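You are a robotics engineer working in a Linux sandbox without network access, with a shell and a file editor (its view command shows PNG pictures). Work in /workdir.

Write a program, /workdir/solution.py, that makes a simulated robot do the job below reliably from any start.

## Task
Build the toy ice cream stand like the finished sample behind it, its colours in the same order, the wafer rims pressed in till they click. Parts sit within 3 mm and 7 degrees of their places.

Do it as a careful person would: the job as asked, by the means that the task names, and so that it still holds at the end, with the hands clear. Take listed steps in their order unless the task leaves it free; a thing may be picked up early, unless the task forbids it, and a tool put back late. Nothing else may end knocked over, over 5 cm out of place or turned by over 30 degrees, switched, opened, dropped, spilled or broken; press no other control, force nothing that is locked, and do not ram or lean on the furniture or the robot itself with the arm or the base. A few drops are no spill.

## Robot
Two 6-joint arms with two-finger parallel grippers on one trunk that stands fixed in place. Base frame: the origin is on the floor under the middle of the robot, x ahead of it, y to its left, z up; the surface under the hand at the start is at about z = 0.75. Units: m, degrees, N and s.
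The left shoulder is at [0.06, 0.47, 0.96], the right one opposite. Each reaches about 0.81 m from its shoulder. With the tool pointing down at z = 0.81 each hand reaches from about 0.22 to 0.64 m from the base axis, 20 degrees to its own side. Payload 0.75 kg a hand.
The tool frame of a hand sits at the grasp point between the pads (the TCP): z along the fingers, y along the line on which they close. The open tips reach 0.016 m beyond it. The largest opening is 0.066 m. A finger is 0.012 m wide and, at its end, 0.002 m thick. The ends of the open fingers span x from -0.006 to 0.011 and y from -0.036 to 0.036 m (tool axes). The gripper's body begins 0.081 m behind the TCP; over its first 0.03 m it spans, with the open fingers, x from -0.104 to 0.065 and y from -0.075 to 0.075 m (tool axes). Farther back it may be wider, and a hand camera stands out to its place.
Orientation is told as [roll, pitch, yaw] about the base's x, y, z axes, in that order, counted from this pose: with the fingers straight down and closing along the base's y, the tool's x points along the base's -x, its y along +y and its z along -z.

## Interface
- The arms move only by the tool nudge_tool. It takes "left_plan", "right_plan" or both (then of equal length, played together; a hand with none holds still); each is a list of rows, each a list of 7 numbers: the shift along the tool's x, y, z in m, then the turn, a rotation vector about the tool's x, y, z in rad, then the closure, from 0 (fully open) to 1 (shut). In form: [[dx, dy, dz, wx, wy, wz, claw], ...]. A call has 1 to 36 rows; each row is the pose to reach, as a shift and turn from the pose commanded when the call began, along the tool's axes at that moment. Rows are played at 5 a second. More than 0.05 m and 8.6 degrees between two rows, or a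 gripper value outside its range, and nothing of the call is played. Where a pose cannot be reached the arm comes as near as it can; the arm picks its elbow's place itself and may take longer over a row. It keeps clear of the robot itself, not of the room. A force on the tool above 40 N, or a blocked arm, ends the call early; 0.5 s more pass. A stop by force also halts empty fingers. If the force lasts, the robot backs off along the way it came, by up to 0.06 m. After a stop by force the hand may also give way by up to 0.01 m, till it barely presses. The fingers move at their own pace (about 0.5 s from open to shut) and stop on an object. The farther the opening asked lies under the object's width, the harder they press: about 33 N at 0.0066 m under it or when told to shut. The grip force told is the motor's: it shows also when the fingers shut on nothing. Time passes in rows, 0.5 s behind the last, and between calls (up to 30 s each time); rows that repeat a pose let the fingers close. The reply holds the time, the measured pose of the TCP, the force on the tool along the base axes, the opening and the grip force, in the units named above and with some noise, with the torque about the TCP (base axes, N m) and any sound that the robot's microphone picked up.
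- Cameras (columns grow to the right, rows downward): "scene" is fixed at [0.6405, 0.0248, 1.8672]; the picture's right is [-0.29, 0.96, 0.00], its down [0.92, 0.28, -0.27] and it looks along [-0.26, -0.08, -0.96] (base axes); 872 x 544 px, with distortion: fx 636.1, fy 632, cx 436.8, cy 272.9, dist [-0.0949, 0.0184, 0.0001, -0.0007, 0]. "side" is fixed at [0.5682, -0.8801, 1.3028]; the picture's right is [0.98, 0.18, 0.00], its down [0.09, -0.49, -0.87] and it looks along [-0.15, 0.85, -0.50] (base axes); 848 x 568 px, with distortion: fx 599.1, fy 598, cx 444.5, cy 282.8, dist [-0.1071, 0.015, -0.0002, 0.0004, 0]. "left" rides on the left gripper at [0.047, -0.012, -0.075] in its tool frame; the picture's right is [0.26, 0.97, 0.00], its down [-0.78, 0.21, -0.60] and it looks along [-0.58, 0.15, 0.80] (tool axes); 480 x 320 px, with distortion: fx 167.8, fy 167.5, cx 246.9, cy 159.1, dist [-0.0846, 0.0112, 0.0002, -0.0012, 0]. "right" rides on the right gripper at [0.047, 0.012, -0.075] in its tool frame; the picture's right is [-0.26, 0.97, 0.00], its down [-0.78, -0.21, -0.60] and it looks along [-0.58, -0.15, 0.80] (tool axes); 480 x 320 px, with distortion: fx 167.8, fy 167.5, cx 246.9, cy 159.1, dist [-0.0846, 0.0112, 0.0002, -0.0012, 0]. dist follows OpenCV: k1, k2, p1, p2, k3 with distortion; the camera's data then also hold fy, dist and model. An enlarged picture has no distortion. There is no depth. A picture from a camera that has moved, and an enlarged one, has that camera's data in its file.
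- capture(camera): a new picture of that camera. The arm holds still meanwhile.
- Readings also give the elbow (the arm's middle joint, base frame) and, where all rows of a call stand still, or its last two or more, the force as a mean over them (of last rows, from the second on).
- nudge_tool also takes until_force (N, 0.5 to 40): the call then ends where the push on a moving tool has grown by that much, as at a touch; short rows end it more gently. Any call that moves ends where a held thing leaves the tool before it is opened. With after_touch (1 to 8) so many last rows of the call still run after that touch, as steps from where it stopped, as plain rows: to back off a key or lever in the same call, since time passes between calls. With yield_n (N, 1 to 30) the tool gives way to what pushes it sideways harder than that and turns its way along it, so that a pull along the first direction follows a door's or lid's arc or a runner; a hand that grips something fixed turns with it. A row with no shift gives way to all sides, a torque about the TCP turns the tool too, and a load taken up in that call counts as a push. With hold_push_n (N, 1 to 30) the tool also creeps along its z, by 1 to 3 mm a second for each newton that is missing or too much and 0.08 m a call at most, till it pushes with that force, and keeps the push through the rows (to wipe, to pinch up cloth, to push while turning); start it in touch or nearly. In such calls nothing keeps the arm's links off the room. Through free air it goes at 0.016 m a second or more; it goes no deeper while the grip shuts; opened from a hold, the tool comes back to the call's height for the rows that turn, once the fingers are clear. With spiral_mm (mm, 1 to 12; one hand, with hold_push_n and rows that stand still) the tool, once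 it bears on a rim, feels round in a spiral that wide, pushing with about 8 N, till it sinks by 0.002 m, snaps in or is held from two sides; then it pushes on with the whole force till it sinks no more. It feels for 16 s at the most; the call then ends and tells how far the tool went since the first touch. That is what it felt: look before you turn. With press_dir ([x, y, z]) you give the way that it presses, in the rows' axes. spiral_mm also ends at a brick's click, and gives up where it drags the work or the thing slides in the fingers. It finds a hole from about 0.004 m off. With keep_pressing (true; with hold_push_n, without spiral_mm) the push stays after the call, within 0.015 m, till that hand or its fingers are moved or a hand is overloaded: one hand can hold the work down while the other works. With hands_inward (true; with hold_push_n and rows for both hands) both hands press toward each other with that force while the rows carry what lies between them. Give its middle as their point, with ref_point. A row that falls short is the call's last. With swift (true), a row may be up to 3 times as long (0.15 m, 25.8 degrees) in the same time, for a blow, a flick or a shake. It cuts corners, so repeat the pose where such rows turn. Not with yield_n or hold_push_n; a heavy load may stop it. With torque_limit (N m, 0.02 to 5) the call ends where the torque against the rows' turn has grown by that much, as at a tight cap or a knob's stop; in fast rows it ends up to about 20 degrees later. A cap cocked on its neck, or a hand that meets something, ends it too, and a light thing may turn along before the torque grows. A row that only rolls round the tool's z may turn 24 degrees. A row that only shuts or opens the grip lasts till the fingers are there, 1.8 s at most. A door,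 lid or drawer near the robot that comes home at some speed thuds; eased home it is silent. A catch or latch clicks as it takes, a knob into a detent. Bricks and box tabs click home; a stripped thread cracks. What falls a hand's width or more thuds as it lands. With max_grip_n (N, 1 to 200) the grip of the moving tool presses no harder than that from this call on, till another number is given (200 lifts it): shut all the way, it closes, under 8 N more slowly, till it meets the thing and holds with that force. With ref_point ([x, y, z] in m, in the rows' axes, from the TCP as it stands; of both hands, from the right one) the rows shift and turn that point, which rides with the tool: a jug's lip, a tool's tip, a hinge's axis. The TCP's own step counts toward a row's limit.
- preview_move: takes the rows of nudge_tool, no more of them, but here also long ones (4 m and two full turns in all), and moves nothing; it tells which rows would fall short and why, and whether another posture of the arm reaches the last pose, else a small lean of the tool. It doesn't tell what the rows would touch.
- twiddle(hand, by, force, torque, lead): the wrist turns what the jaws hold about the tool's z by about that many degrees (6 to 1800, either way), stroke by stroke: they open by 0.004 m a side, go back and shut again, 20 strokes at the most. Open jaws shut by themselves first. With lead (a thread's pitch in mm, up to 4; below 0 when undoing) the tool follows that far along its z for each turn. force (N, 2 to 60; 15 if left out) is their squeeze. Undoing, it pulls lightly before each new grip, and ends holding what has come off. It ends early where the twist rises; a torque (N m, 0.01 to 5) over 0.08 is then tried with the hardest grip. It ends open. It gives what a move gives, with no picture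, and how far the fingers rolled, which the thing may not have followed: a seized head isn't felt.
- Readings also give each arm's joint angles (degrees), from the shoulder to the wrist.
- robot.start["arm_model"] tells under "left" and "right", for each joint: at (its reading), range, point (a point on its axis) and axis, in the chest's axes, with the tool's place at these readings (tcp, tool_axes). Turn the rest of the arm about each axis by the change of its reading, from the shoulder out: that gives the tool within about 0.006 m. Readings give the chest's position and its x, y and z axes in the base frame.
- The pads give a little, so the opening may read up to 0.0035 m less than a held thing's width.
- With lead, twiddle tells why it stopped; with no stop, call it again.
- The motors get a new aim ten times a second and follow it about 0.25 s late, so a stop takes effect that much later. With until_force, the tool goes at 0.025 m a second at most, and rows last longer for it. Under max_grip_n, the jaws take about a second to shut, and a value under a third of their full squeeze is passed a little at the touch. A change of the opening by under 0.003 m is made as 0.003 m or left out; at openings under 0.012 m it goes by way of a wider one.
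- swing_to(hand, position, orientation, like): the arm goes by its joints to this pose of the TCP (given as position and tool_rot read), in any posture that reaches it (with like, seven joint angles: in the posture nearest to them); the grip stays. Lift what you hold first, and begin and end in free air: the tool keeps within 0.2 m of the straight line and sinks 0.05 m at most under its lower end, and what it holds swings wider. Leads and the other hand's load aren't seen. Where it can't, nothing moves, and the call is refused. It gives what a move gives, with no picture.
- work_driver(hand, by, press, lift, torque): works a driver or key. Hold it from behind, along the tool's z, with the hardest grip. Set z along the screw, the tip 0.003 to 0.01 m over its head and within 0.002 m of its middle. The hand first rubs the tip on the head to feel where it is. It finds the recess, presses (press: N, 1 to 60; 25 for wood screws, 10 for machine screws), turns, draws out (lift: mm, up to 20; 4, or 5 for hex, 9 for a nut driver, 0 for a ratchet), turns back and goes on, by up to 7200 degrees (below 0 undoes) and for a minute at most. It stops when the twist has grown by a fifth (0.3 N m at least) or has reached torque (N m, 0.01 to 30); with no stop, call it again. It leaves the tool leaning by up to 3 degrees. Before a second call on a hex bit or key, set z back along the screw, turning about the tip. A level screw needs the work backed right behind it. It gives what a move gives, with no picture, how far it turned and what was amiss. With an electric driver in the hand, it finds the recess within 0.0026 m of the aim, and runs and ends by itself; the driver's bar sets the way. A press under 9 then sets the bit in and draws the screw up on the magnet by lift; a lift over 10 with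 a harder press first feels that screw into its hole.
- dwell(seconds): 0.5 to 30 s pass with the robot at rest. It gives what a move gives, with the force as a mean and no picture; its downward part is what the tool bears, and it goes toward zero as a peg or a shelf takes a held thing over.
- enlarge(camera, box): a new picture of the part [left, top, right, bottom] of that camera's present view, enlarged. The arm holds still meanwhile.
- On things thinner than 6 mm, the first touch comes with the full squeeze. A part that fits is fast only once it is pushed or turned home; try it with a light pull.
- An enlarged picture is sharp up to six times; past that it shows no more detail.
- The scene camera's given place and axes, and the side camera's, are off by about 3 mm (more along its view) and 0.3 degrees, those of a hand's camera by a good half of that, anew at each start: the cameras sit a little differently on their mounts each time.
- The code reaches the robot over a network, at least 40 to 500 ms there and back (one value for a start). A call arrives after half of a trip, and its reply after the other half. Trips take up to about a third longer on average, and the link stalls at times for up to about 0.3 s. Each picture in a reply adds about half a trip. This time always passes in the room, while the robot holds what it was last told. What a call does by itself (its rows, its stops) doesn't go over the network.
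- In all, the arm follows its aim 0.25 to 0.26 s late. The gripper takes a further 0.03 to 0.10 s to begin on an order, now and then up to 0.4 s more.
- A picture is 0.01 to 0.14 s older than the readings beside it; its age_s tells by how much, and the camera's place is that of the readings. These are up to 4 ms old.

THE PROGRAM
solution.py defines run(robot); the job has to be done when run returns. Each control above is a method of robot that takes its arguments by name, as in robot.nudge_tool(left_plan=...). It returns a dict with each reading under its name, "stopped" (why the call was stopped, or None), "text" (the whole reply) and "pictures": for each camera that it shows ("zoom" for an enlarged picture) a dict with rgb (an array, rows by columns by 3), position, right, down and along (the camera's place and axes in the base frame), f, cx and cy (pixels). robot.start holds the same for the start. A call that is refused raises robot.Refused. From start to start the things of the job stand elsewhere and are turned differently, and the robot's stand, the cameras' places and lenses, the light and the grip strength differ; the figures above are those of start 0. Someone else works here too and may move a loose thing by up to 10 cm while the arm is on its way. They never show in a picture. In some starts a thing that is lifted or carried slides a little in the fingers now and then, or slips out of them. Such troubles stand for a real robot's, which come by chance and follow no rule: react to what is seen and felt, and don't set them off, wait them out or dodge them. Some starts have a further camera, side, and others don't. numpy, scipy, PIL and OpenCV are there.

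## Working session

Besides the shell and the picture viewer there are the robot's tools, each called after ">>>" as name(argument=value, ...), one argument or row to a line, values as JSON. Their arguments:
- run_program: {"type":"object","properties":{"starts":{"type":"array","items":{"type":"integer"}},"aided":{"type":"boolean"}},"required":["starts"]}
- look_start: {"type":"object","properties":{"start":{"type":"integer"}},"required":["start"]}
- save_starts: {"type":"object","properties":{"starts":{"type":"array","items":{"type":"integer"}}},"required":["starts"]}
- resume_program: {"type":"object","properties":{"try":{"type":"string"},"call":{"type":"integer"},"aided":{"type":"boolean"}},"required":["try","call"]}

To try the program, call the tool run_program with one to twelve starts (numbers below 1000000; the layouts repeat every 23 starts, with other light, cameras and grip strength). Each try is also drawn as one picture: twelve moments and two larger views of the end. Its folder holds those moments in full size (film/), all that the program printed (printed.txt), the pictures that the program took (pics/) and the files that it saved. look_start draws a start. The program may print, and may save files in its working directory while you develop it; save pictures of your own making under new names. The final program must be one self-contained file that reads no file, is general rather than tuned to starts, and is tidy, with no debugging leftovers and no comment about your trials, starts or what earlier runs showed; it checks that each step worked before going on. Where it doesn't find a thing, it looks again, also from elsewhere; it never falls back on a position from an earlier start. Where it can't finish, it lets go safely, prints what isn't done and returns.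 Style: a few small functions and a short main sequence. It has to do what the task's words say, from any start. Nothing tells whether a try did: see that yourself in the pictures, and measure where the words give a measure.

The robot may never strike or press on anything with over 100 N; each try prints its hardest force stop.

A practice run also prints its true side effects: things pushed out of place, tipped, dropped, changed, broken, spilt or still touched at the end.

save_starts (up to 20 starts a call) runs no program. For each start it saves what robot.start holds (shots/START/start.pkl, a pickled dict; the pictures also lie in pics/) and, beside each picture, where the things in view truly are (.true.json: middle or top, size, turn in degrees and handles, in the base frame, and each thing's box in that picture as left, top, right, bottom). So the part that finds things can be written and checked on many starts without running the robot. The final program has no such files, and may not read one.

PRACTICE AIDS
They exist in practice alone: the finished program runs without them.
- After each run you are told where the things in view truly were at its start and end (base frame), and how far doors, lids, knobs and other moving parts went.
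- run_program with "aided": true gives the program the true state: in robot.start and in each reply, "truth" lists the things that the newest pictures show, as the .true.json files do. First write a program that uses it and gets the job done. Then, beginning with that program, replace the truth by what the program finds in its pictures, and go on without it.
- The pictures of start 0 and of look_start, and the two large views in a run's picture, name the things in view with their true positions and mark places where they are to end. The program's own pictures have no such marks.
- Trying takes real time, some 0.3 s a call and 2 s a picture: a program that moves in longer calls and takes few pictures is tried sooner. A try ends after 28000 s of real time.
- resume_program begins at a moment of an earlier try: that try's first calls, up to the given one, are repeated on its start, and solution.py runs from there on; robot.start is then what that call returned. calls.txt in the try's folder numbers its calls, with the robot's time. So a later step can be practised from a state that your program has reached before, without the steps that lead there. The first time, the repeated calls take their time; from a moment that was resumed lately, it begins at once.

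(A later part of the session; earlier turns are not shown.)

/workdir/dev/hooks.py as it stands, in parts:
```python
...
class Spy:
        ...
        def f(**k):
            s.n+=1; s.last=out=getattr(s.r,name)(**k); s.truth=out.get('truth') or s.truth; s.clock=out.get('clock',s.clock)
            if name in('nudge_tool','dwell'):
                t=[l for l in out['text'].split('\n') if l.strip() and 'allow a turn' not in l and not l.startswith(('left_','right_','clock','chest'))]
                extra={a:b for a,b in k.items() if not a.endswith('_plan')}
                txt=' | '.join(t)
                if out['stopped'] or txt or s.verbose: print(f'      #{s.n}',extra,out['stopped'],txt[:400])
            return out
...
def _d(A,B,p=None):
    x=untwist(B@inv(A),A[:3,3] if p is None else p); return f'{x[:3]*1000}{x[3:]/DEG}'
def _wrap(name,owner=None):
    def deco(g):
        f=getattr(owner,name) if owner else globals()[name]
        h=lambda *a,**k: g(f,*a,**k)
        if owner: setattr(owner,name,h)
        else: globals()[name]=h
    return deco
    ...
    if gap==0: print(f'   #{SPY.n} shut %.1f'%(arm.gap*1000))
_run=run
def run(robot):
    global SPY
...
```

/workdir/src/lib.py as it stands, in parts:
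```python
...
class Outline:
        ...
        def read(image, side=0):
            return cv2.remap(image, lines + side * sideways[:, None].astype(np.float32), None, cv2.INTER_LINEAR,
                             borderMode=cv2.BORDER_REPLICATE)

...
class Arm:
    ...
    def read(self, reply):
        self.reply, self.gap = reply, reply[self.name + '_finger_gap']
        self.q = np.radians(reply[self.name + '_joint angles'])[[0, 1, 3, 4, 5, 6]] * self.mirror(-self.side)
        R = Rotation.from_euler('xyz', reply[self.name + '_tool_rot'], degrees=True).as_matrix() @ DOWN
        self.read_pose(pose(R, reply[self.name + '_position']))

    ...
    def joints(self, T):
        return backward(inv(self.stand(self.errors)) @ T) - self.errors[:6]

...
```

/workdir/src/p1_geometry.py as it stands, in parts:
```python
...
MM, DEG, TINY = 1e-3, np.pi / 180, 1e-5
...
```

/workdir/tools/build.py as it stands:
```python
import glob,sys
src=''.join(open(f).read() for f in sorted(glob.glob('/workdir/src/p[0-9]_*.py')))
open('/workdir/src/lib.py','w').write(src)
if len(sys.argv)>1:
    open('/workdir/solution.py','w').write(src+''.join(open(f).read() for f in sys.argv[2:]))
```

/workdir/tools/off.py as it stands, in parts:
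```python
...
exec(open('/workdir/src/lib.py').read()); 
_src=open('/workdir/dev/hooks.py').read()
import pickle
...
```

```bash
cd /workdir && cat src/p4_finding.py src/p2_pictures.py
```

```text
# ---------------------------------------------------------------- finding things

class Camera:
    """The overhead camera.  errors holds what its given pose is off by."""

    SPREAD = np.r_[.003, .003, .006, [.3 * DEG] * 3]

    def __init__(self, robot):
        self.robot, self.errors, self.table = robot, np.zeros(6), None
        self.mount = View(robot.start['pictures']['scene']).T

    def camera_at(self, _, errors):
        return self.mount @ twist(errors)

    def view(self, picture):
        view = View(picture, self)
        view.T = self.camera_at(None, self.errors)
        return view

    def look(self, things):
        return self.view(self.robot.capture(camera='scene')['pictures']['scene']).lit(things)

    def zoom(self, whole, point, radius):
        """An enlarged view of what lies this near to the point, or of as much of it as shows."""
        size = whole.size
        half = np.clip(radius * whole.scale(point) / size[1], 1 / 12, .45) * size
        middle = np.clip(whole.project(point), half, size - half)
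        box = np.round(np.r_[middle - half, middle + half]).astype(int).tolist()
        return self.view(self.robot.enlarge(camera='scene', box=box)['pictures']['zoom'])


def resting(kind, R, spot, floor=TABLE):
    """The pose of a part that is turned by R, with its middle over the spot, on the floor."""
    shape = SHAPES[kind]
    return pose(R, np.r_[spot[:2] - (R @ shape.middle)[:2], floor - (shape.corners @ R[2]).min()])


# How a thing may lie: its tilt, its turns about its own axis, the step and end of its headings, how likely it is.
FLATS = ('base', 'deck', 'rack', 'board', 'plinth')
LYING = {
    **dict.fromkeys(FLATS, [(0, [0], 3, 180, 1)]),
    'pillar': [(0, [0], 10, 60, 1), (90, [0], 10, 360, .95)],
    'cone': [(71.7, [0], 10, 360, 1), (180, [0], 10, 60, .95), (0, [0], 10, 60, .85),
             (50, [0, 30], 20, 360, .95), (90, [0, 30], 20, 360, .9)],
    'rim': [(0, [0], 6, 60, 1), (180, [0], 6, 60, .85), (90, [0], 15, 360, .85)],
    'scoop': [(0, [0], 5, 33, 1), (38, [0, 11, 22], 15, 360, .85), (108, [0, 11, 22], 15, 360, .75),
              (135, [0, 11, 22], 30, 360, .7), (165, [0, 11, 22], 45, 360, .7)],
}


def open_to_view(view, known):
    """The mask of the pixels that show the work table and no known thing."""
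    top = box(140, 800, -700, 720, 750, 751)
    mask = view.paint([top, box(620, 800, -300, 400, 750, 960)], np.eye(4)) & (1 - view.blind)
    for thing in known:
        if thing.kind not in FLATS:
            mask &= 1 - view.paint(thing.shape.solids, thing.T)
    return mask


def unexplained(view, colour, known):
    """How much each pixel shows of this colour, apart from the known things that have it too."""
    key = colour, *(thing.T.tobytes() for thing in known)
    if key in view.memory:
        return view.memory[key]
    mask = open_to_view(view, known)
    for thing in known:
        if set(kindred(thing.colour)) & set(kindred(colour)) or thing.kind == 'plinth':
            mask &= 1 - cv2.dilate(view.paint(thing.shape.solids, thing.T), np.ones((5, 5)))
    return view.memory.setdefault(key, view.share(*kindred(colour)) * mask)


def slide(view, guesses, known, cells=36):
    """Slides each guess (a list of things) to where its colours fit the view best; best guess first."""
    first = guesses[0]
    middle = np.mean([t.middle for t in first], 0)
    radius = max(norm(t.middle - middle) + t.shape.radius for t in first)
    factor = min(1, cells / radius / view.scale(middle))
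    canvas = view.around(view.project(middle), factor, [int(2.6 * cells) | 1] * 2)
    against = view.share(*BACKGROUND) * (1 - view.blind)
    evidence = {c: cv2.resize(unexplained(view, c, known) - against, None, fx=factor, fy=factor, interpolation=cv2.INTER_AREA)
                for c in {t.colour for t in first}}
    found = []
    for things in guesses:
        covered, score = canvas.blind.copy(), 0
        for thing in sorted(things, key=lambda t: -t.middle[2] - .02 * (t.kind == 'cone')):
            mask = canvas.paint(thing.shape.solids, thing.T) & (1 - covered)
            covered |= mask
            score = score + cv2.filter2D(evidence[thing.colour], -1, mask.astype(np.float32), borderType=cv2.BORDER_CONSTANT)
        _, best, _, pixel = cv2.minMaxLoc(score)
        to = view.ground((np.array(pixel) + .5) / factor - .5, middle[2])[0]
        found.append((best, [t.at(shift(*(to - middle)) @ t.T) for t in things]))
    return [things for _, things in sorted(found, key=lambda f: -f[0])]


def spread(sideways, upward, tilt, heading):
    """How far a pose may be off, in mm and degrees."""
    return np.array([sideways, sideways, upward, tilt, tilt, heading]) * MM_AND_DEG


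def fitted(things, views, how_far, others, reaches=(8, 6, 4, 3, 2, 1.5), axes=np.eye(3)):
    """The things laid on their edges in the views, and the share of their border that was found."""
    motion, share = align(things, views, pose(axes, things[0].middle), how_far, others, reaches)
    return [t.at(motion @ t.T) for t in things], share


def tracked(things, views, near, far, others, axes=np.eye(3)):
    """The things fitted near where they were, unless the first view shows them much better farther off.
    Also returned: the share of their border that this view shows in place, and whether they are far off."""
    found, _ = fitted(things, views, near, others, (4, 3, 2, 1.5), axes)
    hits, total = border_found(found, views[0], others)
    if hits < .8 * total:
        jump = rough_align(things, views[0], pose(axes, things[0].middle), far, others)
        again, _ = fitted([t.at(jump @ t.T) for t in things], views, (near + far) / 2, others, (4, 3, 2, 1.5), axes)
        more, of = border_found(again, views[0], others)
        if more > 1.25 * hits + 3:
            return again, more / of, True
    return found, hits / total, False


def overlap(thing, view, known):
    """How well the thing covers the patch of its colour, from 0 to 1."""
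    own, mask = unexplained(view, thing.colour, known), view.paint(thing.shape.solids, thing.T)
    for hole in thing.shape.holes * (thing.kind == 'deck'):
        cv2.fillConvexPoly(mask, np.round(view.project(apply(thing.T, hole))).astype(np.int32), 0)
    near = cv2.dilate(mask, np.ones((int(.016 * view.scale(thing.middle)) | 1,) * 2))
    return (own * mask).sum() / ((own * near).sum() + (view.share(*BACKGROUND) * (1 - view.blind) * mask).sum() + 1)


def holes_seen(thing, view):
    """The share of the edges of its holes that the view shows in place."""
    line = Outline(thing, view)
    offsets, clear = line.measure(view, 2)
    x, y, z = np.abs(apply(inv(thing.T), line.points)).T
    inner = (x < 95 * MM) & (y < 22 * MM) & (z > thing.shape.corners[:, 2].max() - 1 * MM)
    return ((clear > .1) & (np.abs(offsets) < 1.5) & inner).sum() / max(inner.sum(), 15)


def grounded(thing, eye, known):
    """The thing, moved along the line of sight till it lies on the table, on a known flat thing or in a holder."""
    def at_level(z):
        return thing.at(pose(p=(thing.middle - eye) * (z - lowest) / (thing.middle - eye)[2]) @ thing.T)

    lowest = apply(thing.T, thing.shape.corners)[:, 2].min()
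    for floor in sorted(known, key=lambda t: -t.middle[2]):
        for seat in seats(floor, thing.kind):
            if at_level(seat[2, 3]).sits_at(seat, 9 * MM, 3 * MM):
                return at_level(seat[2, 3])
        top = apply(floor.T, floor.shape.corners)[:, 2].max()
        under = np.r_[at_level(top).middle[:2], top - 2 * MM]
        if floor.kind in FLATS and thing.kind not in FLATS and floor.shape.distance(apply(inv(floor.T), under)) < 0:
            return at_level(top)
    return at_level(TABLE)


def identify(view, kinds, colour, spot, known, more_views=()):
    """The thing of one of these kinds that fits best near the spot, and how well it does.
    More views help to tell how a cone or a scoop lies."""
    trials = []
    for kind in kinds:
        for tilt, rolls, step, end, odds in LYING[kind]:
            guesses = [[Thing(kind, resting(kind, rz(heading * DEG) @ rx(tilt * DEG) @ rz(roll * DEG), spot), colour)]
                       for roll in rolls for heading in range(0, end, step)]
            how_far = spread(6, 10, 12, 10) if kind == 'cone' else spread(4, 1.5, .05 if not tilt else 8 if kind == 'scoop' else 2, 10)
            guesses = [guess for guess, in slide(view, guesses, known)[:3 if kind in ('cone', 'scoop') else 1]]
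            raised = [grounded(guess, view.eye, known) for guess in guesses]
            for guess in guesses + [high for high, low in zip(raised, guesses) if high.T[2, 3] > low.T[2, 3] + .02]:
                (thing,), share = fitted([guess], [view], how_far, known)
                score = odds * share * overlap(thing, view, known)
                trials.append((max(score, holes_seen(thing, view)) if kind == 'rack' else score, thing, how_far))
    trials.sort(key=lambda trial: -trial[0])
    (score, best, _), views = trials[0], [view, *more_views]
    if more_views and best.kind == 'cone':
        again = [fitted([thing], views, how_far, known, (5, 4, 3, 2, 1.5)) for _, thing, how_far in trials[:8]]
        best = max(again, key=lambda trial: trial[1])[0][0]
    elif more_views and best.kind == 'scoop':
        again = [fitted([thing], views, how_far, known, (5, 3, 2, 1.5))[0][0] for _, thing, how_far in trials]
        best = max(again, key=lambda thing: edges_found(thing, views, known))
    return best if best.kind == 'cone' else grounded(best, view.eye, known), score


def search(view, kinds, colour, known, more_views=()):
    """One more thing of this colour in the view, or None."""
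    radius = SHAPES[kinds[0]].radius
    patches = unexplained(view, colour, known).copy()
    for _ in range(4):
        blur = max(1, .45 * radius * view.scale(view.ground(view.centre, TABLE)[0]))
        _, strength, _, pixel = cv2.minMaxLoc(cv2.GaussianBlur(patches, (0, 0), blur))
        if strength < .06:
            break
        spot = view.ground(np.array(pixel, float), TABLE + .02)[0]
        thing, score = identify(view.camera.zoom(view, spot, radius * 1.25 + .03), kinds, colour, spot, known, more_views)
        if score > .3:
            return thing
        cv2.circle(patches, pixel, int(2 * blur), 0, -1)
    return None


def find_body(view, things, known, swing):
    """Finds things that stand together: where they are given, or anywhere, turned by up to swing degrees."""
    def refined(things):
        things, _ = fitted(things, [view], spread(8, .1, .01, 3), known, (4, 3, 2))
        middle = np.mean([t.middle for t in things], 0)
        return fitted(things, [view.camera.zoom(view, middle, .2)], spread(3, .1, .01, 1), known, (4, 3, 2, 1.5))

    moved = things
    for headings in (np.linspace(-swing, swing, swing // 5 + 1), range(-8, 9, 2)):
        turns = twist(np.outer(headings, spread(0, 0, 0, 1)), moved[0].middle)
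        moved = slide(view, [[t.at(motion @ t.T) for t in moved] for motion in turns], known)[0]
    return max(refined(things), refined(moved), key=lambda found: found[1])


# ---------------------------------------------------------------- pictures

# log(red/green), log(blue/green) and log brightness against the table's; spread of the brightness below and above
PALETTE = {
    'table': (0, 0, 0, .6, .15), 'shade': (-.03, .1, -1.2, .7, .5), 'mat': (-.24, .03, -.1, .5, .3),
    'white': (-.05, .1, .25, .12, .3), 'teal': (-.8, .17, -.5, .6, .4), 'red': (.95, -.03, -.85, .6, .4),
    'brown': (.42, -.15, -1.1, 1., .25), 'tan': (.15, -.27, -.18, .3, .25), 'wood': (.2, -.19, -.55, .6, .17),
    'pink': (.46, .3, -.15, .6, .3), 'green': (-.45, -.24, -.25, .45, .3), 'purple': (.24, .73, -.45, .6, .4),
    'toy': (-.66, -.52, -.8, .6, .3), 'yellow': (.08, -1.1, -.5, .6, .4),
    'pale red': (.45, .07, -.5, .3, .2), 'pale brown': (.24, 0, -.9, .5, .25),
}
BACKGROUND = ('table', 'shade', 'mat')


def kindred(colour):
    return {'tan': ('tan', 'wood'), 'wood': ('tan', 'wood'), 'red': ('red', 'pale red'), 'brown': ('brown', 'pale brown'),
            'any': FLAVOURS}.get(colour, (colour,))


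def colour_shares(rgb, table):
    """For each pixel, how likely it is to be of each colour of the palette."""
    rel = np.log(rgb + 3) - np.log(table + 3).astype(np.float32)
    u, v, bright = rel[..., 0] - rel[..., 1], rel[..., 2] - rel[..., 1], rel.mean(-1)
    grain = .035 + 1.2 / (rgb.mean(-1) + 8)
    odds = {}
    for name, (cu, cv, level, below, above) in PALETTE.items():
        size = float(np.hypot(cu, cv))
        a, b = (cu / size, cv / size) if size else (1, 0)
        along, across = grain + .2 * size, grain + .07 * size
        far = (((u - cu) * a + (v - cv) * b) / along) ** 2 + (((v - cv) * a - (u - cu) * b) / across) ** 2
        far += ((bright - level) / np.where(bright < level, np.float32(below), np.float32(above))) ** 2
        odds[name] = (1 + far / 8) ** -5.5 / (along * across * (below + above))
    total = sum(odds.values())
    return {name: share / total for name, share in odds.items()}


class View:
    """A picture.  T is its camera's pose, q the joint angles of a hand camera's arm, blind what the fingers hide."""

    def __init__(self, picture, camera=None):
        self.rgb = picture['rgb'].astype(np.float32)
        self.size = np.array(self.rgb.shape[1::-1])
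        U, _, Vt = np.linalg.svd(np.c_[picture['right'], picture['down'], picture['along']])
        self.T = pose(U @ Vt, picture['position'])
        self.focal = np.array([picture['f'], picture.get('fy', picture['f'])])
        self.centre = np.array([picture['cx'], picture['cy']])
        self.dist = np.array(picture.get('dist', np.zeros(5)), float)
        self.camera, self.q = camera, None
        self.table, self.blind, self.memory = camera and camera.table, np.zeros(self.rgb.shape[:2], np.uint8), {}

    @property
    def eye(self):
        return self.T[:3, 3]

    def project(self, points):
        Q = (points - self.eye) @ self.T[:3, :3]
        depth = np.maximum(Q[..., 2], 1e-3)
        x, y = np.clip(Q[..., 0] / depth, -3, 3), np.clip(Q[..., 1] / depth, -3, 3)
        r = x * x + y * y
        k1, k2, p1, p2, _ = self.dist
        k = 1 + k1 * r + k2 * r * r
        bent = np.stack([x * k + 2 * p1 * x * y + p2 * (r + 2 * x * x), y * k + p1 * (r + 2 * y * y) + 2 * p2 * x * y], -1)
        return bent * self.focal + self.centre

    def ground(self, pixels, z):
        """The points at height z that these pixels show."""
        flat = (np.reshape(pixels, (-1, 1, 2)) - self.centre) / self.focal
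        flat = cv2.undistortPoints(flat, np.eye(3), self.dist)[:, 0]
        rays = np.c_[flat, np.ones(len(flat))] @ self.T[:3, :3].T
        return self.eye + rays * ((z - self.eye[2]) / rays[:, 2])[:, None]

    def shows(self, pixels, margin=3):
        inside = ((pixels > margin) & (pixels < self.size - 1 - margin)).all(-1)
        return inside & (self.lookup(self.blind, pixels) == 0)

    def lookup(self, image, pixels):
        index = np.clip(np.round(pixels), 0, self.size - 1).astype(int)
        return image[index[..., 1], index[..., 0]]

    def scale(self, point):
        """Pixels to the metre at this point."""
        return self.focal[0] / norm(point - self.eye)

    def share(self, *colours):
        """How likely each pixel is to be of one of these colours."""
        if 'shares' not in self.memory:
            self.memory['shares'] = colour_shares(cv2.GaussianBlur(self.rgb, (0, 0), .7), self.table)
        if colours not in self.memory:
            self.memory[colours] = sum(self.memory['shares'][colour] for colour in colours)
        return self.memory[colours]

    def around(self, pixel, factor, size):
        """A smaller view, scaled by factor, with this pixel in its middle."""
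        part = copy.copy(self)
        part.size = np.array(size)
        offset = part.size // 2 - pixel * factor
        part.focal, part.centre = self.focal * factor, self.centre * factor + offset
        part.blind = np.zeros(part.size[::-1], np.uint8)
        return part

    def lit(self, things):
        """Takes the colour of the bare table top as the measure of all colours, if enough of it shows."""
        grid = np.stack(np.meshgrid(np.arange(.26, .7, .012), np.arange(-.42, .42, .012), [TABLE]), -1).reshape(-1, 3)
        pixels = self.project(grid)
        colours = self.lookup(self.rgb, pixels[self.shows(pixels) & ~hidden(grid, self.eye, things, .01)])
        if self.table is not None:
            colours = colours[np.ptp(np.log((colours + 3) / self.table), axis=1) < .25]
        if len(colours) < 150:
            colours = self.rgb[self.blind == 0] if self.table is None else np.array([self.table])
        self.table = self.camera.table = np.median(colours[colours[:, 1] >= np.percentile(colours[:, 1], 35)], 0)
        return self

    def paint(self, solids, T, mask=None):
        """The mask of what these solids cover."""
        mask = np.zeros_like(self.blind) if mask is None else mask
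        for solid in solids:
            points = apply(T, np.linspace(solid.edges[:, 0], solid.edges[:, 1], 4).reshape(-1, 3))
            points = points[(points - self.eye) @ self.T[:3, 2] > .005]
            if len(points):
                cv2.fillConvexPoly(mask, cv2.convexHull(np.round(self.project(points) * 4).astype(np.int32)), 1, shift=2)
        return mask


def hidden(points, eye, things, grow=0.0):
    """Which of the points lie behind one of the things."""
    out = np.zeros(len(points), bool)
    for thing in things:
        back = inv(thing.T)
        P = apply(back, points)
        rays = apply(back, eye) - P
        length, rays = norm(rays), unit(rays)
        for solid in thing.shape.solids:
            nearest = P + rays * np.clip(((solid.middle - P) * rays).sum(1), 0, length)[:, None]
            i = np.flatnonzero(norm(nearest - solid.middle) < solid.radius + grow)
            if len(i):
                slope = rays[i] @ solid.normals.T
                t = (solid.offsets + grow - P[i] @ solid.normals.T) / np.where(np.abs(slope) < 1e-9, 1e-9, slope)
                out[i] |= np.where(slope < 0, t, 0).max(1) < np.minimum(np.where(slope >= 0, t, 9).min(1), length[i])
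    return out


class Outline:
    """The edge points of a thing that a view should show: each with its pixel, its outward normal
    in the picture, and whether it borders on the background (else it is a crease)."""

    def __init__(self, thing, view, others=()):
        shape, R = thing.shape, thing.T[:3, :3]
        facing = (unit(apply(inv(thing.T), view.eye) - shape.points)[:, None] * shape.faces).sum(2)
        turning = facing.prod(1) < 0
        i = np.flatnonzero(turning | (shape.sharp & (facing.min(1) > .2)) | (thing.kind == 'base'))
        i = i[view.shows(view.project(apply(thing.T, shape.points[i])))]
        points = apply(thing.T, shape.points[i])
        seen = ~hidden(points, view.eye, [thing], -.2 * MM) & ~hidden(points, view.eye, others, .7 * MM)
        i, self.points = i[seen], points[seen]
        self.pixels = view.project(self.points)
        along = view.project(self.points + shape.along[i] @ R.T * 1e-4) - self.pixels
        self.length = np.clip(norm(along) / 1e-4 / view.scale(self.points), 0, 1)
        outward = view.project(self.points + shape.faces[i].sum(1) @ R.T * 1e-4) - self.pixels
        normals = unit(along)[:, ::-1] * [1, -1]
        self.normals = normals * np.where((outward * normals).sum(1) < 0, -1, 1)[:, None]
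        beyond = self.points + unit(self.points - view.eye) * .15
        before_itself = hidden(beyond + unit(shape.faces[i].sum(1) @ R.T) * 2 * MM, view.eye, [thing])
        self.border = turning[i] & ~before_itself
        self.colours = kindred(thing.colour) + kindred('brown') * (thing.colour == 'red')
        if thing.kind == 'base':
            self.border[:] = True

    def measure(self, view, reach):
        """How far along each normal the edge truly lies, and how clearly it shows (0 to 1)."""
        steps = np.arange(-reach - 2.5, reach + 2.6, .5)
        sideways = self.normals[:, ::-1] * [1, -1]
        lines = (self.pixels[:, None] + steps[:, None] * self.normals[:, None]).astype(np.float32)

        def read(image, side=0):
            return cv2.remap(image, lines + side * sideways[:, None].astype(np.float32), None, cv2.INTER_LINEAR,
                             borderMode=cv2.BORDER_REPLICATE)

        profile = sum(read(view.rgb, side) for side in (-1, 0, 1)) / 3
        slope = norm(profile[:, 5:-2] - profile[:, 2:-5])
        own = read(view.share(*self.colours))
        inner, outer = np.maximum(own[:, :-7], own[:, 1:-6]), np.minimum(own[:, 7:], own[:, 6:-1])
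        fitting = np.where(self.border[:, None], inner * (1 - .85 * outer), .5 * np.maximum(inner, outer) * (reach < 4))
        places = (steps[3:-4] + steps[4:-3]) / 2
        left, mid, right = slope[:, :-2], slope[:, 1:-1], slope[:, 2:]
        clear = (mid >= np.maximum(left, right)) * (fitting[:, 1:-1] * mid ** 2 / (mid ** 2 + 12 ** 2))
        best = (clear * np.exp(-.5 * (places[1:-1] / (reach + 1)) ** 2) * mid ** .3).argmax(1)
        left, mid, right, clear = (a[np.arange(len(a)), best] for a in (left, mid, right, clear))
        return places[1:-1][best] + .25 * (left - right) / np.minimum(left - 2 * mid + right, -1e-6) * (clear > 0), clear


def edge_rows(thing, view, others, reach, motions):
    """One row for each edge point: how far the motions (each of size TINY) shift it in the picture, how far
    it is off, its weight, and whether it is on the border and shows clearly."""
    line = Outline(thing, view, [t for t in others if t is not thing])
    if not len(line.points):
        return np.zeros((0, len(motions) + 4))
    slopes = ((view.project(apply(motions, line.points)) - line.pixels) * line.normals).sum(2).T / TINY
    offsets, clear = line.measure(view, reach)
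    density = np.clip(view.scale(line.points) * line.length * MM, .05, 1)
    return np.c_[slopes, offsets, clear * density, line.border, clear > .15]


def best_step(rows, reach, spread, so_far):
    """The step that fits most of the rows, and which of them it fits."""
    J, offsets, weights = rows[:, :-4], rows[:, -4], rows[:, -3]
    x, prior = np.zeros(len(spread)), np.diag(1 / np.square(spread))
    for width in (reach, reach * .6, reach * .4, reach * .4):
        w = weights / (1 + ((offsets - J @ x) / width) ** 2) ** 2 / (.5 + .15 * reach) ** 2
        x = np.linalg.solve(J.T @ (J * w[:, None]) + prior, J.T @ (w * offsets) - prior @ so_far)
    return x, (np.abs(offsets - J @ x) < 1.2) & (rows[:, -1] > 0)


def align(things, views, frame, spread, others=(), reaches=(6, 4, 3, 2, 1.5), start=np.eye(4)):
    """The motion that lays the things' edges on those in the views; spread says how far it is expected to go,
    along and about the frame's axes.  Also returned: the share of their border that was found in place."""
    motion, jolts = start, frame @ twist(np.eye(6) * TINY) @ inv(frame)
    for reach in reaches:
        moved = [t.at(motion @ t.T) for t in things]
        rows = np.vstack([edge_rows(thing, view, moved + list(others), reach, jolts) for view in views for thing in moved])
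        x, found = best_step(rows, reach, spread, untwist(inv(frame) @ motion @ frame))
        motion = frame @ twist(x) @ inv(frame) @ motion
    return motion, (found * rows[:, -2]).sum() / max(rows[:, -2].sum(), 15)


def border_found(things, view, others):
    """How many points of the things' border the view shows in place, and how many it should."""
    rows = np.vstack([edge_rows(thing, view, things + list(others), 1.5, np.eye(4)[None]) for thing in things])
    return ((np.abs(rows[:, -4]) < 1.2) * rows[:, -2] * rows[:, -1]).sum(), max(rows[:, -2].sum(), 15)


def edges_found(thing, views, others):
    """The share of a thing's border and creases that the views show in place."""
    rows = np.vstack([edge_rows(thing, view, others, 1.5, np.eye(4)[None]) for view in views])
    weights = .5 + .5 * rows[:, -2]
    return ((np.abs(rows[:, -4]) < 1.2) * rows[:, -1] * weights).sum() / max(weights.sum(), 15)


def rough_align(things, view, frame, spread, others=(), rounds=4, tries=600):
    """A first guess for align where the things may be far off: the motion, among many drawn from
    the spread, that puts their colours inside their outlines and other colours outside."""
    best, width = np.zeros(6), np.array(spread, float)
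    for _ in range(rounds):
        moved = [t.at(frame @ twist(best) @ inv(frame) @ t.T) for t in things]
        draws = best + np.vstack([np.zeros(6), CHANCE.normal(size=(tries, 6)) * width])
        motions = frame @ twist(draws) @ inv(frame @ twist(best))
        score = -.3 * np.square(draws / spread).sum(1)
        for thing in moved:
            line = Outline(thing, view, [t for t in moved if t is not thing] + list(others))
            i = np.flatnonzero(line.border)
            i = i[::len(i) // 50 + 1]
            if len(i):
                blur = np.clip(norm(width[:3]) * view.scale(thing.middle) * .15 + norm(width[3:]) * 12, 1, 5)
                own = cv2.GaussianBlur(view.share(*line.colours), (0, 0), blur)
                pixels, step = view.project(apply(motions, line.points[i])), line.normals[i] * (1 + blur)
                gain = view.lookup(own, pixels - step) - view.lookup(own, pixels + step)
                score += (gain * view.shows(pixels)).sum(1)
        elite = draws[np.argsort(-score)[:12]]
        best, width = elite[0], np.maximum(elite.std(0) * .6, width * .4)
    return frame @ twist(best) @ inv(frame)
```

```bash
cd /workdir && python - <<'E'
import re
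s=open('dev/hooks.py').read()
s=s.replace("_run=run\n","""@_wrap('settle',Arm)
def _(f,arm,T,within,tries=3):
    seen=[]; mv=arm.move
    arm.move=lambda *a,**k:(seen.append(_d(T,arm.T)),mv(*a,**k))[1]
    try: return f(arm,T,within,tries)
    except Failed:
        print('      HELD',*seen,_d(T,arm.T),'q',arm.q/DEG,'want',arm.joints(T)/DEG,'F',np.array(arm.reply[arm.name+'_contact_force'])); seen=[]; raise
    finally:
        del arm.move
        if len(seen)>1: print('      settle',*seen,_d(T,arm.T))
_run=run
""")
open('dev/hooks.py','w').write(s)
E
python tools/build.py x dev/hooks.py
```

```text
(no output)
```

>>> run_program(
  starts=[62,63,64,66,67],
  aided=true,
)

```text
start 62: the program ran to its end; ended at 791 s after 534 calls; force stops 0; side effects: none; picture: runs/039_start62/film.png
truly, at the start (base frame, m): stand base middle [0.466, 0.065, 0.758], turned -80.0 degrees; cone deck middle [0.302, -0.08, 0.755], turned -100.0 degrees; stand pillar middle [0.418, -0.114, 0.79], turned -157.0 degrees; stand pillar middle [0.66, -0.267, 0.79], turned 64.0 degrees; wafer cone middle [0.316, 0.414, 0.762], turned -149.0 degrees; ice cream scoop middle [0.365, -0.31, 0.776], turned 120.0 degrees; wafer cone middle [0.507, 0.198, 0.762], turned 66.0 degrees; ice cream scoop middle [0.664, -0.181, 0.776], turned 86.0 degrees; wafer cone middle [0.351, 0.206, 0.762], turned -108.0 degrees; ice cream scoop middle [0.589, -0.153, 0.776], turned 74.0 degrees; wafer rim middle [0.377, 0.468, 0.758], turned 33.0 degrees; wafer rim middle [0.346, 0.292, 0.758], turned -116.0 degrees; wafer rim middle [0.305, 0.217, 0.758], turned -99.0 degrees; wooden cone stand middle [0.487, 0.35, 0.783], turned -90.0 degrees; peg board middle [0.487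, -0.25, 0.759], turned -90.0 degrees; approved sample middle [0.702, 0.05, 0.846], turned -90.0 degrees
truly, at the end (base frame, m): stand base middle [0.465, 0.062, 0.758], turned -80.0 degrees; cone deck middle [0.466, 0.063, 0.823], turned -80.0 degrees; stand pillar middle [0.448, 0.169, 0.794], turned 100.0 degrees; stand pillar middle [0.484, -0.044, 0.794], turned 160.0 degrees; wafer cone middle [0.466, 0.063, 0.811], turned 100.0 degrees; ice cream scoop middle [0.454, 0.129, 0.867], turned -176.0 degrees; wafer cone middle [0.455, 0.13, 0.811], turned -140.0 degrees; ice cream scoop middle [0.466, 0.063, 0.867], turned 122.0 degrees; wafer cone middle [0.478, -0.005, 0.811], turned -20.0 degrees; ice cream scoop middle [0.478, -0.004, 0.867], turned 122.0 degrees; wafer rim middle [0.455, 0.13, 0.846], turned -80.0 degrees; wafer rim middle [0.478, -0.004, 0.846], turned 159.0 degrees; wafer rim middle [0.466, 0.063, 0.846], turned -20.0 degrees; crocodile tail middle [0.274, -0.6, 0.77], turned -94.0 degrees; crocodile back middle [0.377, -0.59, 0.768], turned -88.0 degrees; wheel axle middle [0.257, -0.79, 0.772], turned -86.0 degrees
The stand is built.
END calls 534 clock 790.0 cpu 110

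start 63: the program ran to its end; ended at 911 s after 602 calls; force stops 0; side effects: none; picture: runs/039_start63/film.png
truly, at the start (base frame, m): stand base middle [0.51, -0.023, 0.758], turned -92.0 degrees; cone deck middle [0.383, -0.024, 0.755], turned -92.0 degrees; stand pillar middle [0.306, 0.067, 0.79], turned -24.0 degrees; stand pillar middle [0.37, -0.262, 0.79], turned -77.0 degrees; wafer cone middle [0.433, 0.06, 0.762], turned -161.0 degrees; ice cream scoop middle [0.667, -0.45, 0.776], turned 30.0 degrees; wafer cone middle [0.34, 0.267, 0.762], turned 168.0 degrees; ice cream scoop middle [0.636, -0.253, 0.776], turned -166.0 degrees; wafer cone middle [0.334, -0.078, 0.768], turned -137.0 degrees; ice cream scoop middle [0.618, -0.356, 0.776], turned -145.0 degrees; wafer rim middle [0.446, 0.344, 0.758], turned -94.0 degrees; wafer rim middle [0.442, 0.258, 0.758], turned -100.0 degrees; wafer rim middle [0.337, 0.171, 0.758], turned -90.0 degrees; wooden cone stand middle [0.537, 0.25, 0.783], turned -90.0 degrees; peg board middle [0.537, -0.35, 0.759], turned -90.0 degrees
truly, at the end (base frame, m): stand base middle [0.509, -0.023, 0.758], turned -92.0 degrees; cone deck middle [0.51, -0.023, 0.823], turned -92.0 degrees; stand pillar middle [0.514, 0.085, 0.794], turned -32.0 degrees; stand pillar middle [0.505, -0.131, 0.794], turned 148.0 degrees; wafer cone middle [0.507, -0.091, 0.811], turned 148.0 degrees; ice cream scoop middle [0.513, 0.045, 0.867], turned 16.0 degrees; wafer cone middle [0.51, -0.023, 0.811], turned 148.0 degrees; ice cream scoop middle [0.511, -0.023, 0.867], turned -137.0 degrees; wafer cone middle [0.513, 0.045, 0.811], turned 88.0 degrees; ice cream scoop middle [0.507, -0.091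, 0.867], turned 153.0 degrees; wafer rim middle [0.513, 0.045, 0.846], turned -152.0 degrees; wafer rim middle [0.51, -0.023, 0.846], turned -152.0 degrees; wafer rim middle [0.507, -0.091, 0.846], turned -93.0 degrees; crocodile tail middle [0.324, -0.7, 0.77], turned -94.0 degrees; crocodile back middle [0.427, -0.69, 0.768], turned -88.0 degrees; end cap middle [0.458, 0.685, 0.76], turned -90.0 degrees
Trying again: the fingers did not get the cone
Trying again: the scoop is not where it was
The stand is built.
END calls 602 clock 909.7 cpu 123

start 64: the program ran to its end; ended at 1190 s after 574 calls; force stops 0; side effects: none; picture: runs/039_start64/film.png
truly, at the start (base frame, m): stand base middle [0.507, 0.05, 0.758], turned -90.0 degrees; cone deck middle [0.321, 0.117, 0.755], turned 101.0 degrees; stand pillar middle [0.47, -0.297, 0.79], turned -108.0 degrees; stand pillar middle [0.356, -0.076, 0.79], turned -128.0 degrees; wafer cone middle [0.51, 0.241, 0.762], turned 36.0 degrees; ice cream scoop middle [0.544, -0.142, 0.781], turned 30.0 degrees; wafer cone middle [0.651, 0.338, 0.762], turned 125.0 degrees; ice cream scoop middle [0.642, 0.011, 0.776], turned 110.0 degrees; wafer cone middle [0.353, 0.535, 0.762], turned -174.0 degrees; ice cream scoop middle [0.433, -0.211, 0.776], turned 68.0 degrees; wafer rim middle [0.349, 0.451, 0.758], turned -113.0 degrees; wafer rim middle [0.407, 0.365, 0.758], turned -86.0 degrees; wafer rim middle [0.457, 0.263, 0.758], turned -72.0 degrees; wooden cone stand middle [0.564, 0.364, 0.783], turned -82.0 degrees; peg board middle [0.56, -0.215, 0.759], turned -77.0 degrees
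truly, at the end (base frame, m): stand base middle [0.506, 0.048, 0.758], turned -90.0 degrees; cone deck middle [0.507, 0.048, 0.823], turned -90.0 degrees; stand pillar middle [0.506, -0.06, 0.794], turned 89.0 degrees; stand pillar middle [0.508, 0.156, 0.794], turned -150.0 degrees; wafer cone middle [0.507, 0.048, 0.811], turned -30.0 degrees; ice cream scoop middle [0.508, 0.115, 0.867], turned -29.0 degrees; wafer cone middle [0.508, 0.116, 0.811], turned 30.0 degrees; ice cream scoop middle [0.508, 0.048, 0.867], turned -39.0 degrees; wafer cone middle [0.507, -0.02, 0.811], turned 30.0 degrees; ice cream scoop middle [0.507, -0.02, 0.867], turned -162.0 degrees; wafer rim middle [0.507, -0.02, 0.846], turned -91.0 degrees; wafer rim middle [0.507, 0.048, 0.846], turned 150.0 degrees; wafer rim middle [0.508, 0.116, 0.846], turned -149.0 degrees; crocodile tail middle [0.324, -0.6, 0.77], turned -94.0 degrees; crocodile back middle [0.427, -0.59, 0.768], turned -88.0 degrees; wheel axle middle [0.307, -0.79, 0.772], turned -86.0 degrees
The stand is built.
END calls 574 clock 1187.3 cpu 137

start 66: the program ran to its end; ended at 1132 s after 716 calls; force stops 0; side effects: none; picture: runs/039_start66/film.png
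truly, at the start (base frame, m): stand base middle [0.588, 0.083, 0.758], turned -113.0 degrees; cone deck middle [0.396, 0.037, 0.755], turned -91.0 degrees; stand pillar middle [0.253, -0.049, 0.79], turned 67.0 degrees; stand pillar middle [0.444, -0.175, 0.79], turned 113.0 degrees; wafer cone middle [0.521, 0.133, 0.762], turned 73.0 degrees; ice cream scoop middle [0.701, -0.226, 0.776], turned 9.0 degrees; wafer cone middle [0.35, 0.121, 0.768], turned 115.0 degrees; ice cream scoop middle [0.416, -0.249, 0.776], turned 81.0 degrees; wafer cone middle [0.418, 0.373, 0.771], turned 1.0 degrees; ice cream scoop middle [0.711, -0.323, 0.776], turned 119.0 degrees; wafer rim middle [0.421, 0.425, 0.758], turned -65.0 degrees; wafer rim middle [0.298, 0.255, 0.758], turned -63.0 degrees; wafer rim middle [0.391, 0.273, 0.758], turned -83.0 degrees; wooden cone stand middle [0.537, 0.35, 0.783], turned -90.0 degrees; peg board middle [0.537, -0.25, 0.759], turned -90.0 degrees; approved sample middle [0.752, 0.05, 0.846], turned -90.0 degrees
truly, at the end (base frame, m): stand base middle [0.586, 0.081, 0.758], turned -113.0 degrees; cone deck middle [0.586, 0.08, 0.823], turned -113.0 degrees; stand pillar middle [0.628, 0.18, 0.794], turned -173.0 degrees; stand pillar middle [0.544, -0.019, 0.794], turned -173.0 degrees; wafer cone middle [0.559, 0.017, 0.811], turned -113.0 degrees; ice cream scoop middle [0.612, 0.142, 0.867], turned -67.0 degrees; wafer cone middle [0.612, 0.143, 0.811], turned 127.0 degrees; ice cream scoop middle [0.586, 0.08, 0.867], turned 57.0 degrees; wafer cone middle [0.586, 0.08, 0.811], turned -113.0 degrees; ice cream scoop middle [0.559, 0.017, 0.867], turned 93.0 degrees; wafer rim middle [0.559, 0.017, 0.846], turned -53.0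 degrees; wafer rim middle [0.586, 0.08, 0.846], turned 67.0 degrees; wafer rim middle [0.612, 0.143, 0.846], turned -53.0 degrees; crocodile tail middle [0.324, -0.6, 0.77], turned -94.0 degrees; crocodile back middle [0.427, -0.59, 0.768], turned -88.0 degrees; wheel axle middle [0.307, -0.79, 0.772], turned -86.0 degrees
Trying again: the pillar is not where it was
Trying again: the pillar is not where it was
Trying again: the cone does not sit in its place
Trying again: the cone does not sit in its place
Trying again: the left hand is held up
The stand is built.
END calls 716 clock 1130.9 cpu 146

start 67: the program ran to its end; ended at 825 s after 524 calls; force stops 0; side effects: none; picture: runs/039_start67/film.png
truly, at the start (base frame, m): stand base middle [0.484, -0.061, 0.758], turned -89.0 degrees; cone deck middle [0.371, -0.026, 0.755], turned -90.0 degrees; stand pillar middle [0.249, -0.11, 0.79], turned -13.0 degrees; stand pillar middle [0.341, -0.314, 0.79], turned -52.0 degrees; wafer cone middle [0.556, 0.415, 0.762], turned 168.0 degrees; ice cream scoop middle [0.435, -0.464, 0.776], turned -41.0 degrees; wafer cone middle [0.257, -0.025, 0.762], turned 58.0 degrees; ice cream scoop middle [0.39, -0.226, 0.776], turned -93.0 degrees; wafer cone middle [0.398, -0.043, 0.772], turned 110.0 degrees; ice cream scoop middle [0.617, -0.088, 0.776], turned 92.0 degrees; wafer rim middle [0.436, 0.362, 0.758], turned -176.0 degrees; wafer rim middle [0.379, 0.205, 0.758], turned -90.0 degrees; wafer rim middle [0.296, 0.052, 0.758], turned -50.0 degrees; peg board middle [0.537, -0.35, 0.759], turned -90.0 degrees; wooden cone stand middle [0.537, 0.25, 0.783], turned -90.0 degrees
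truly, at the end (base frame, m): stand base middle [0.483, -0.061, 0.758], turned -88.0 degrees; cone deck middle [0.484, -0.062, 0.823], turned -88.0 degrees; stand pillar middle [0.488, -0.169, 0.794], turned 152.0 degrees; stand pillar middle [0.479, 0.047, 0.794], turned 152.0 degrees; wafer cone middle [0.481, 0.006, 0.811], turned -28.0 degrees; ice cream scoop middle [0.481, 0.005, 0.867], turned 58.0 degrees; wafer cone middle [0.487, -0.13, 0.811], turned -88.0 degrees; ice cream scoop middle [0.483, -0.062, 0.866], turned -67.0 degrees; wafer cone middle [0.484, -0.062, 0.811], turned -88.0 degrees; ice cream scoop middle [0.486, -0.129, 0.867], turned 8.0 degrees; wafer rim middle [0.484, -0.062, 0.846], turned -147.0 degrees; wafer rim middle [0.481, 0.006, 0.846], turned -28.0 degrees; wafer rim middle [0.487, -0.13, 0.846], turned -87.0 degrees; crocodile tail middle [0.324, -0.7, 0.77], turned -94.0 degrees; crocodile back middle [0.427, -0.69, 0.768], turned -88.0 degrees; end cap middle [0.458, 0.685, 0.76], turned -90.0 degrees
Trying again: the left hand is held up
The stand is built.
END calls 524 clock 823.7 cpu 122
```

```bash
cd /workdir && grep -h -B4 -A3 "HELD" runs/039_start6*/log.txt | cut -c1-330; echo; grep -h " settle " runs/039_start6*/log.txt | wc -l;  grep -h " settle " runs/039_start6*/log.txt | cut -c1-250 | head -30
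```

```text
      above scoop True 0.37
   #676 survey new: [] missing []
      TRUE base [0.586, 0.081, 0.758] -113.0 de(1,0,73;0,0) pi(-108,-0,44;0,0) pi(109,-1,44;0,0) co(69,0,61;0,0) sc(-66,0,117;-14,0) co(-67,-0,61;0,0) co(1,0,61;0,0) sc(70,-1,117;26,0) ri(69,0,96;0,0) ri(1,0,96;0,0) ri(-67,-0,96;0,0)
#676 t=1061 cpu=141 PICK scoop green [ 290.  -101.3  775.5] tilt 2 left usual [ 0 26  0  0  7 30] w 48.0 tool 29 q [ -59.    55.7   58.3  -31.2   55.2 -103.5]
      HELD [-2.6 -4.2  2.3][-0.2  0.  -0.1] [5.5 1.1 0.1][-0.1  0.2  0.5] [-1.   2.4 -6.3][0.4 0.4 0.3] q [ -56.5   48.3   64.2  -31.    58.  -102.6] want [ -56.6   48.    63.5  -30.8   58.4 -102.7] F [ 5.4 -7.8 -1.9]
Trying again: the left hand is held up
   #685 survey new: [] missing []
      TRUE base [0.586, 0.081, 0.758] -113.0 de(1,0,73;0,0) pi(-108,-0,44;0,0) pi(109,-1,44;0,0) co(69,0,61;0,0) sc(-66,0,117;-14,0) co(-67,-0,61;0,0) co(1,0,61;0,0) sc(70,-1,117;26,0) ri(69,0,96;0,0) ri(1,0,96;0,0) ri(-67,-0,96;0,0)
--
      TRUE base [0.484, -0.061, 0.758] -89.0
#65 t=98 cpu=46 PICK pillar red [ 246.3 -107.7  790. ] tilt 0 left usual [  0  48   0   0   9 -10] w 23.8 tool 10 q [-72.1  59.3  42.4   2.3  71.    1.6]
   #69 refit pillar [0.  0.1 0. ][-0.  -0.  -0.7] share 0.99   ERR[-0.6 -0.3  0. ] 0.0 -0.7
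   #71 refit pillar [ 0.6  0.1 -0. ][-0.   0.  -0.5] share 1.00   ERR[-0.  -0.2  0. ] 0.0 -1.2
      HELD [-0.1 -1.2  5.3][-0.7 -0.3  0.1] [ 1.7  1.2 -0.8][0.4 0.3 0.3] [ 2.5  2.1 -3.8][ 0.4 -0.1  0.2] q [-71.8  59.6  42.5   2.3  70.9   3. ] want [-72.   59.3  42.3   2.1  71.    3. ] F [ 3.  -9.  -1.2]
Trying again: the left hand is held up
   #78 survey new: [] missing []
      TRUE base [0.484, -0.061, 0.758] -89.0

53
      settle [ 4.7  2.2 30. ][-0.   0.4  0.1] [-1.   3.3 -2.7][0.3 0.5 0.3] [-0.7  2.8 -3.7][0.1 0.5 0.3] [-0.6  2.7 -3.4][0.1 0.3 0.3]
      settle [1.5 2.  5.8][-0.1 -0.   0.3] [0.4 1.6 0.8][-0.1  0.2  0.3] [0.2 0.1 0.4][-0.1 -0.1  0.1]
      settle [-10.3  10.5  25.2][ 0.2  0.1 -0.3] [2.9 3.  2. ][-0.1  0.2  0.2] [2.6 1.  1.7][-0.1 -0.2  0.3] [ 2.   0.7 -0.7][-0.1 -0.1  0.2]
      settle [1.  2.  2.3][0.  0.1 0.1] [ 1.5  1.  -2. ][0.2 0.1 0.1] [ 0.5  1.7 -4. ][0.3 0.2 0.1] [ 1.9 -0.2  2.1][ 0.2 -0.1  0.2] [ 1.4  0.1 -1.8][ 0.1 -0.1 -0. ] [ 0.3  0.8 -4.9][ 0.2  0.1 -0.1]
      settle [0.4 0.5 3.6][-0.2 -0.3  0.2] [ 1.9 -0.2  2.7][-0.  -0.3  0.2] [ 0.1  0.9 -1.6][ 0.1 -0.1  0.2]
      settle [-1.2  3.   0.3][-0.1  0.2 -0. ] [ 2.2 -3.  -1.2][ 0.2 -0.1 -0.5] [ 0.  -2.3 -3.7][ 0.   0.3 -0. ] [-0.2 -1.8 -2.7][ 0.   0.3 -0.1]
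      settle [-0.1  1.3  3.4][ 0.2 -0.3  0.4] [0.8 0.5 1.6][ 0.3 -0.1  0.1] [ 0.3  0.3 -0.8][ 0.2  0.  -0.1]
      settle [ 1.7 -1.3  3.2][ 0.2 -0.1 -0.1] [ 3.1 -0.1  3.4][ 0.4 -0.5 -0.3] [ 1.4 -1.4  2.7][ 0.1 -0.  -0.1] [ 1.1 -1.6  2.6][ 0.  0. -0.]
      settle [1.7 2.1 1.8][0.1 0.3 0.2] [ 2.5 -0.4  1. ][-0.5 -0.2  0.2] [ 1.5  0.5 -0.2][-0.1 -0.4 -0.1] [ 1.3  0.4 -0.3][-0.2 -0.4 -0.1]
      settle [-0.6  1.8  1.5][-0.1  0.4  0.5] [-0.7 -0.1 -1.5][-0.   0.2  0.3] [ 0.4 -0.1  0.4][-0.1 -0.   0.1]
      settle [-1.2  2.9  0.4][ 0.2  0.1 -0.1] [ 3.9 -2.2  2. ][-0.2 -0.3  0.3] [ 2.  -0.6  0.3][-0.1 -0.1  0.5]
      settle [ 1.2 -0.1  3.5][-0.1  0.2  0.1] [ 1.3 -1.2  0. ][ 0.1 -0.2  0.1] [ 0.6 -0.3 -0. ][ 0.2 -0.   0. ]
      settle [ 3.5 -2.8  7.4][ 0.5 -0.6 -0.2] [ 0.9 -0.3  4.2][ 0.3 -0.6  0.1] [-0.9 -0.4 -1.6][-0.1  0.1  0. ]
      settle [2.3 2.1 2.1][0.1 0.1 0.2] [ 0.1  0.6 -5.1][0.  0.3 0.1] [-0.5 -0.2 -4. ][ 0.   0.3 -0.1] [-1.7 -2.4 -3.5][-0.5  0.6 -0.2]
      settle [-11.5  -1.2  25.9][-0.5  0.6 -0.2] [ 2.1 -3.   6.4][ 0.5 -0.3 -0.6] [-1.   0.5  0.9][ 0.2  0.  -0.3]
      settle [ 1.7 -0.6  7.9][ 0.5 -0.6  0. ] [1.5 0.4 4.1][ 0.4 -0.4 -0.1] [-0.5 -0.   1.1][ 0.1 -0.   0.2]
      settle [1.4 2.6 2.3][0.  0.1 0.3] [ 1.8  1.2 -0.4][ 0.1 -0.   0.3] [ 1.5  1.3 -0.4][0.2 0.  0.3] [ 1.3  1.4 -0.4][0.2 0.1 0.2] [ 1.6  0.9 -0.2][ 0.1 -0.   0.2] [ 1.5  0.9 -0.2][ 0.1 -0.   0.2]
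      settle [ 2.1  0.4 31.1][ 0.2  0.4 -1. ] [2.8 0.9 2.5][ 0.3 -0.4 -0.3] [1.9 0.2 0. ][ 0.3 -0.4 -0.1]
      settle [ 1.1 -1.4  3.3][ 0.1 -0.  -0.2] [ 1.4 -0.4 -0.2][ 0.1 -0.  -0.1] [ 1.   0.1 -0.3][ 0.2 -0.1 -0.1]
      settle [4.2 1.2 6.6][-0.5 -0.4  0.3] [1.6 0.8 4.5][-0.4 -0.1  0.2] [1.1 0.6 0.9][-0.2  0.1  0.1]
      settle [-1.9  2.9  1.4][ 0.6  0.3 -0. ] [-1.6 -0.  -4.8][-0.   0.5  0. ] [-1.3  0.5  0.3][-0.1  0.4  0.1]
      settle [ 4.6 -2.1  1.8][ 0.   0.3 -0.5] [ 3.1 -1.4  0.3][-0.2 -0.1 -0.2] [1.2 0.6 1. ][ 0.2  0.  -0.4]
      settle [ 4.8 -1.5  6.4][ 0.8 -0.5 -0.7] [ 2.7 -0.7  2.6][ 0.3 -0.3 -0.4] [ 0.6 -0.5 -0.7][-0.1 -0.1 -0.2]
      settle [-6.1  4.9  0.8][0.3 0.3 0.5] [ 2.  -2.9 -0.8][ 0.3 -0.1 -0.5] [ 1.3 -0.9 -0.9][ 0.1 -0.1 -0.2]
      settle [0.5 0.6 2.8][-0.  -0.1 -0.1] [1.3 1.6 0.4][ 0.3 -0.4  0. ] [-1.2  0.2  0.3][ 0.   0.5 -0.1]
      settle [-0.1  0.9 10.3][ 0.4 -0.5  0.2] [0.7 1.1 5.5][ 0.5 -0.7  0.3] [0.4 0.1 0.4][-0.1 -0.1  0.2]
      settle [-3.2  7.6 30.1][ 0.3  0.4 -0. ] [ 1.8 -1.6  2.3][ 0.1 -0.3 -0. ] [ 0.5 -0.7 -0.1][ 0.1 -0.1 -0.1]
      settle [1.8 1.6 3.8][-0.3 -0.1 -0. ] [2.5 0.5 0.2][-0.1 -0.1 -0. ] [ 2.3  0.7 -0.2][-0.1 -0.1 -0. ] [ 1.5  1.6 -0.6][ 0.1  0.1 -0.1] [2.7 0.9 0.4][-0.  -0.1  0.6] [2.6 0.9 0.5][-0.  -0.1  0.6]
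      settle [ 1.4 -0.4  2.9][ 0.2  0.1 -0.2] [ 1.4 -1.3  0.1][ 0.  -0.1 -0.3] [ 0.8 -1.5 -0.7][-0.   0.1 -0.3] [-0.8 -1.2 -1.7][ 0.   0.3 -0.3] [ 0.7 -1.3  0.2][-0.1  0.2 -0.2] [ 0.5 -0.8 -0.4][ 0.1  0.  -0.3]
      settle [ 0.3 -0.5  1.9][-0.   0.1  0. ] [-0.3  1.1 -1.5][ 0.2 -0.1  0.2] [-0.6  0.2  0.4][0.1 0.2 0.3]
```

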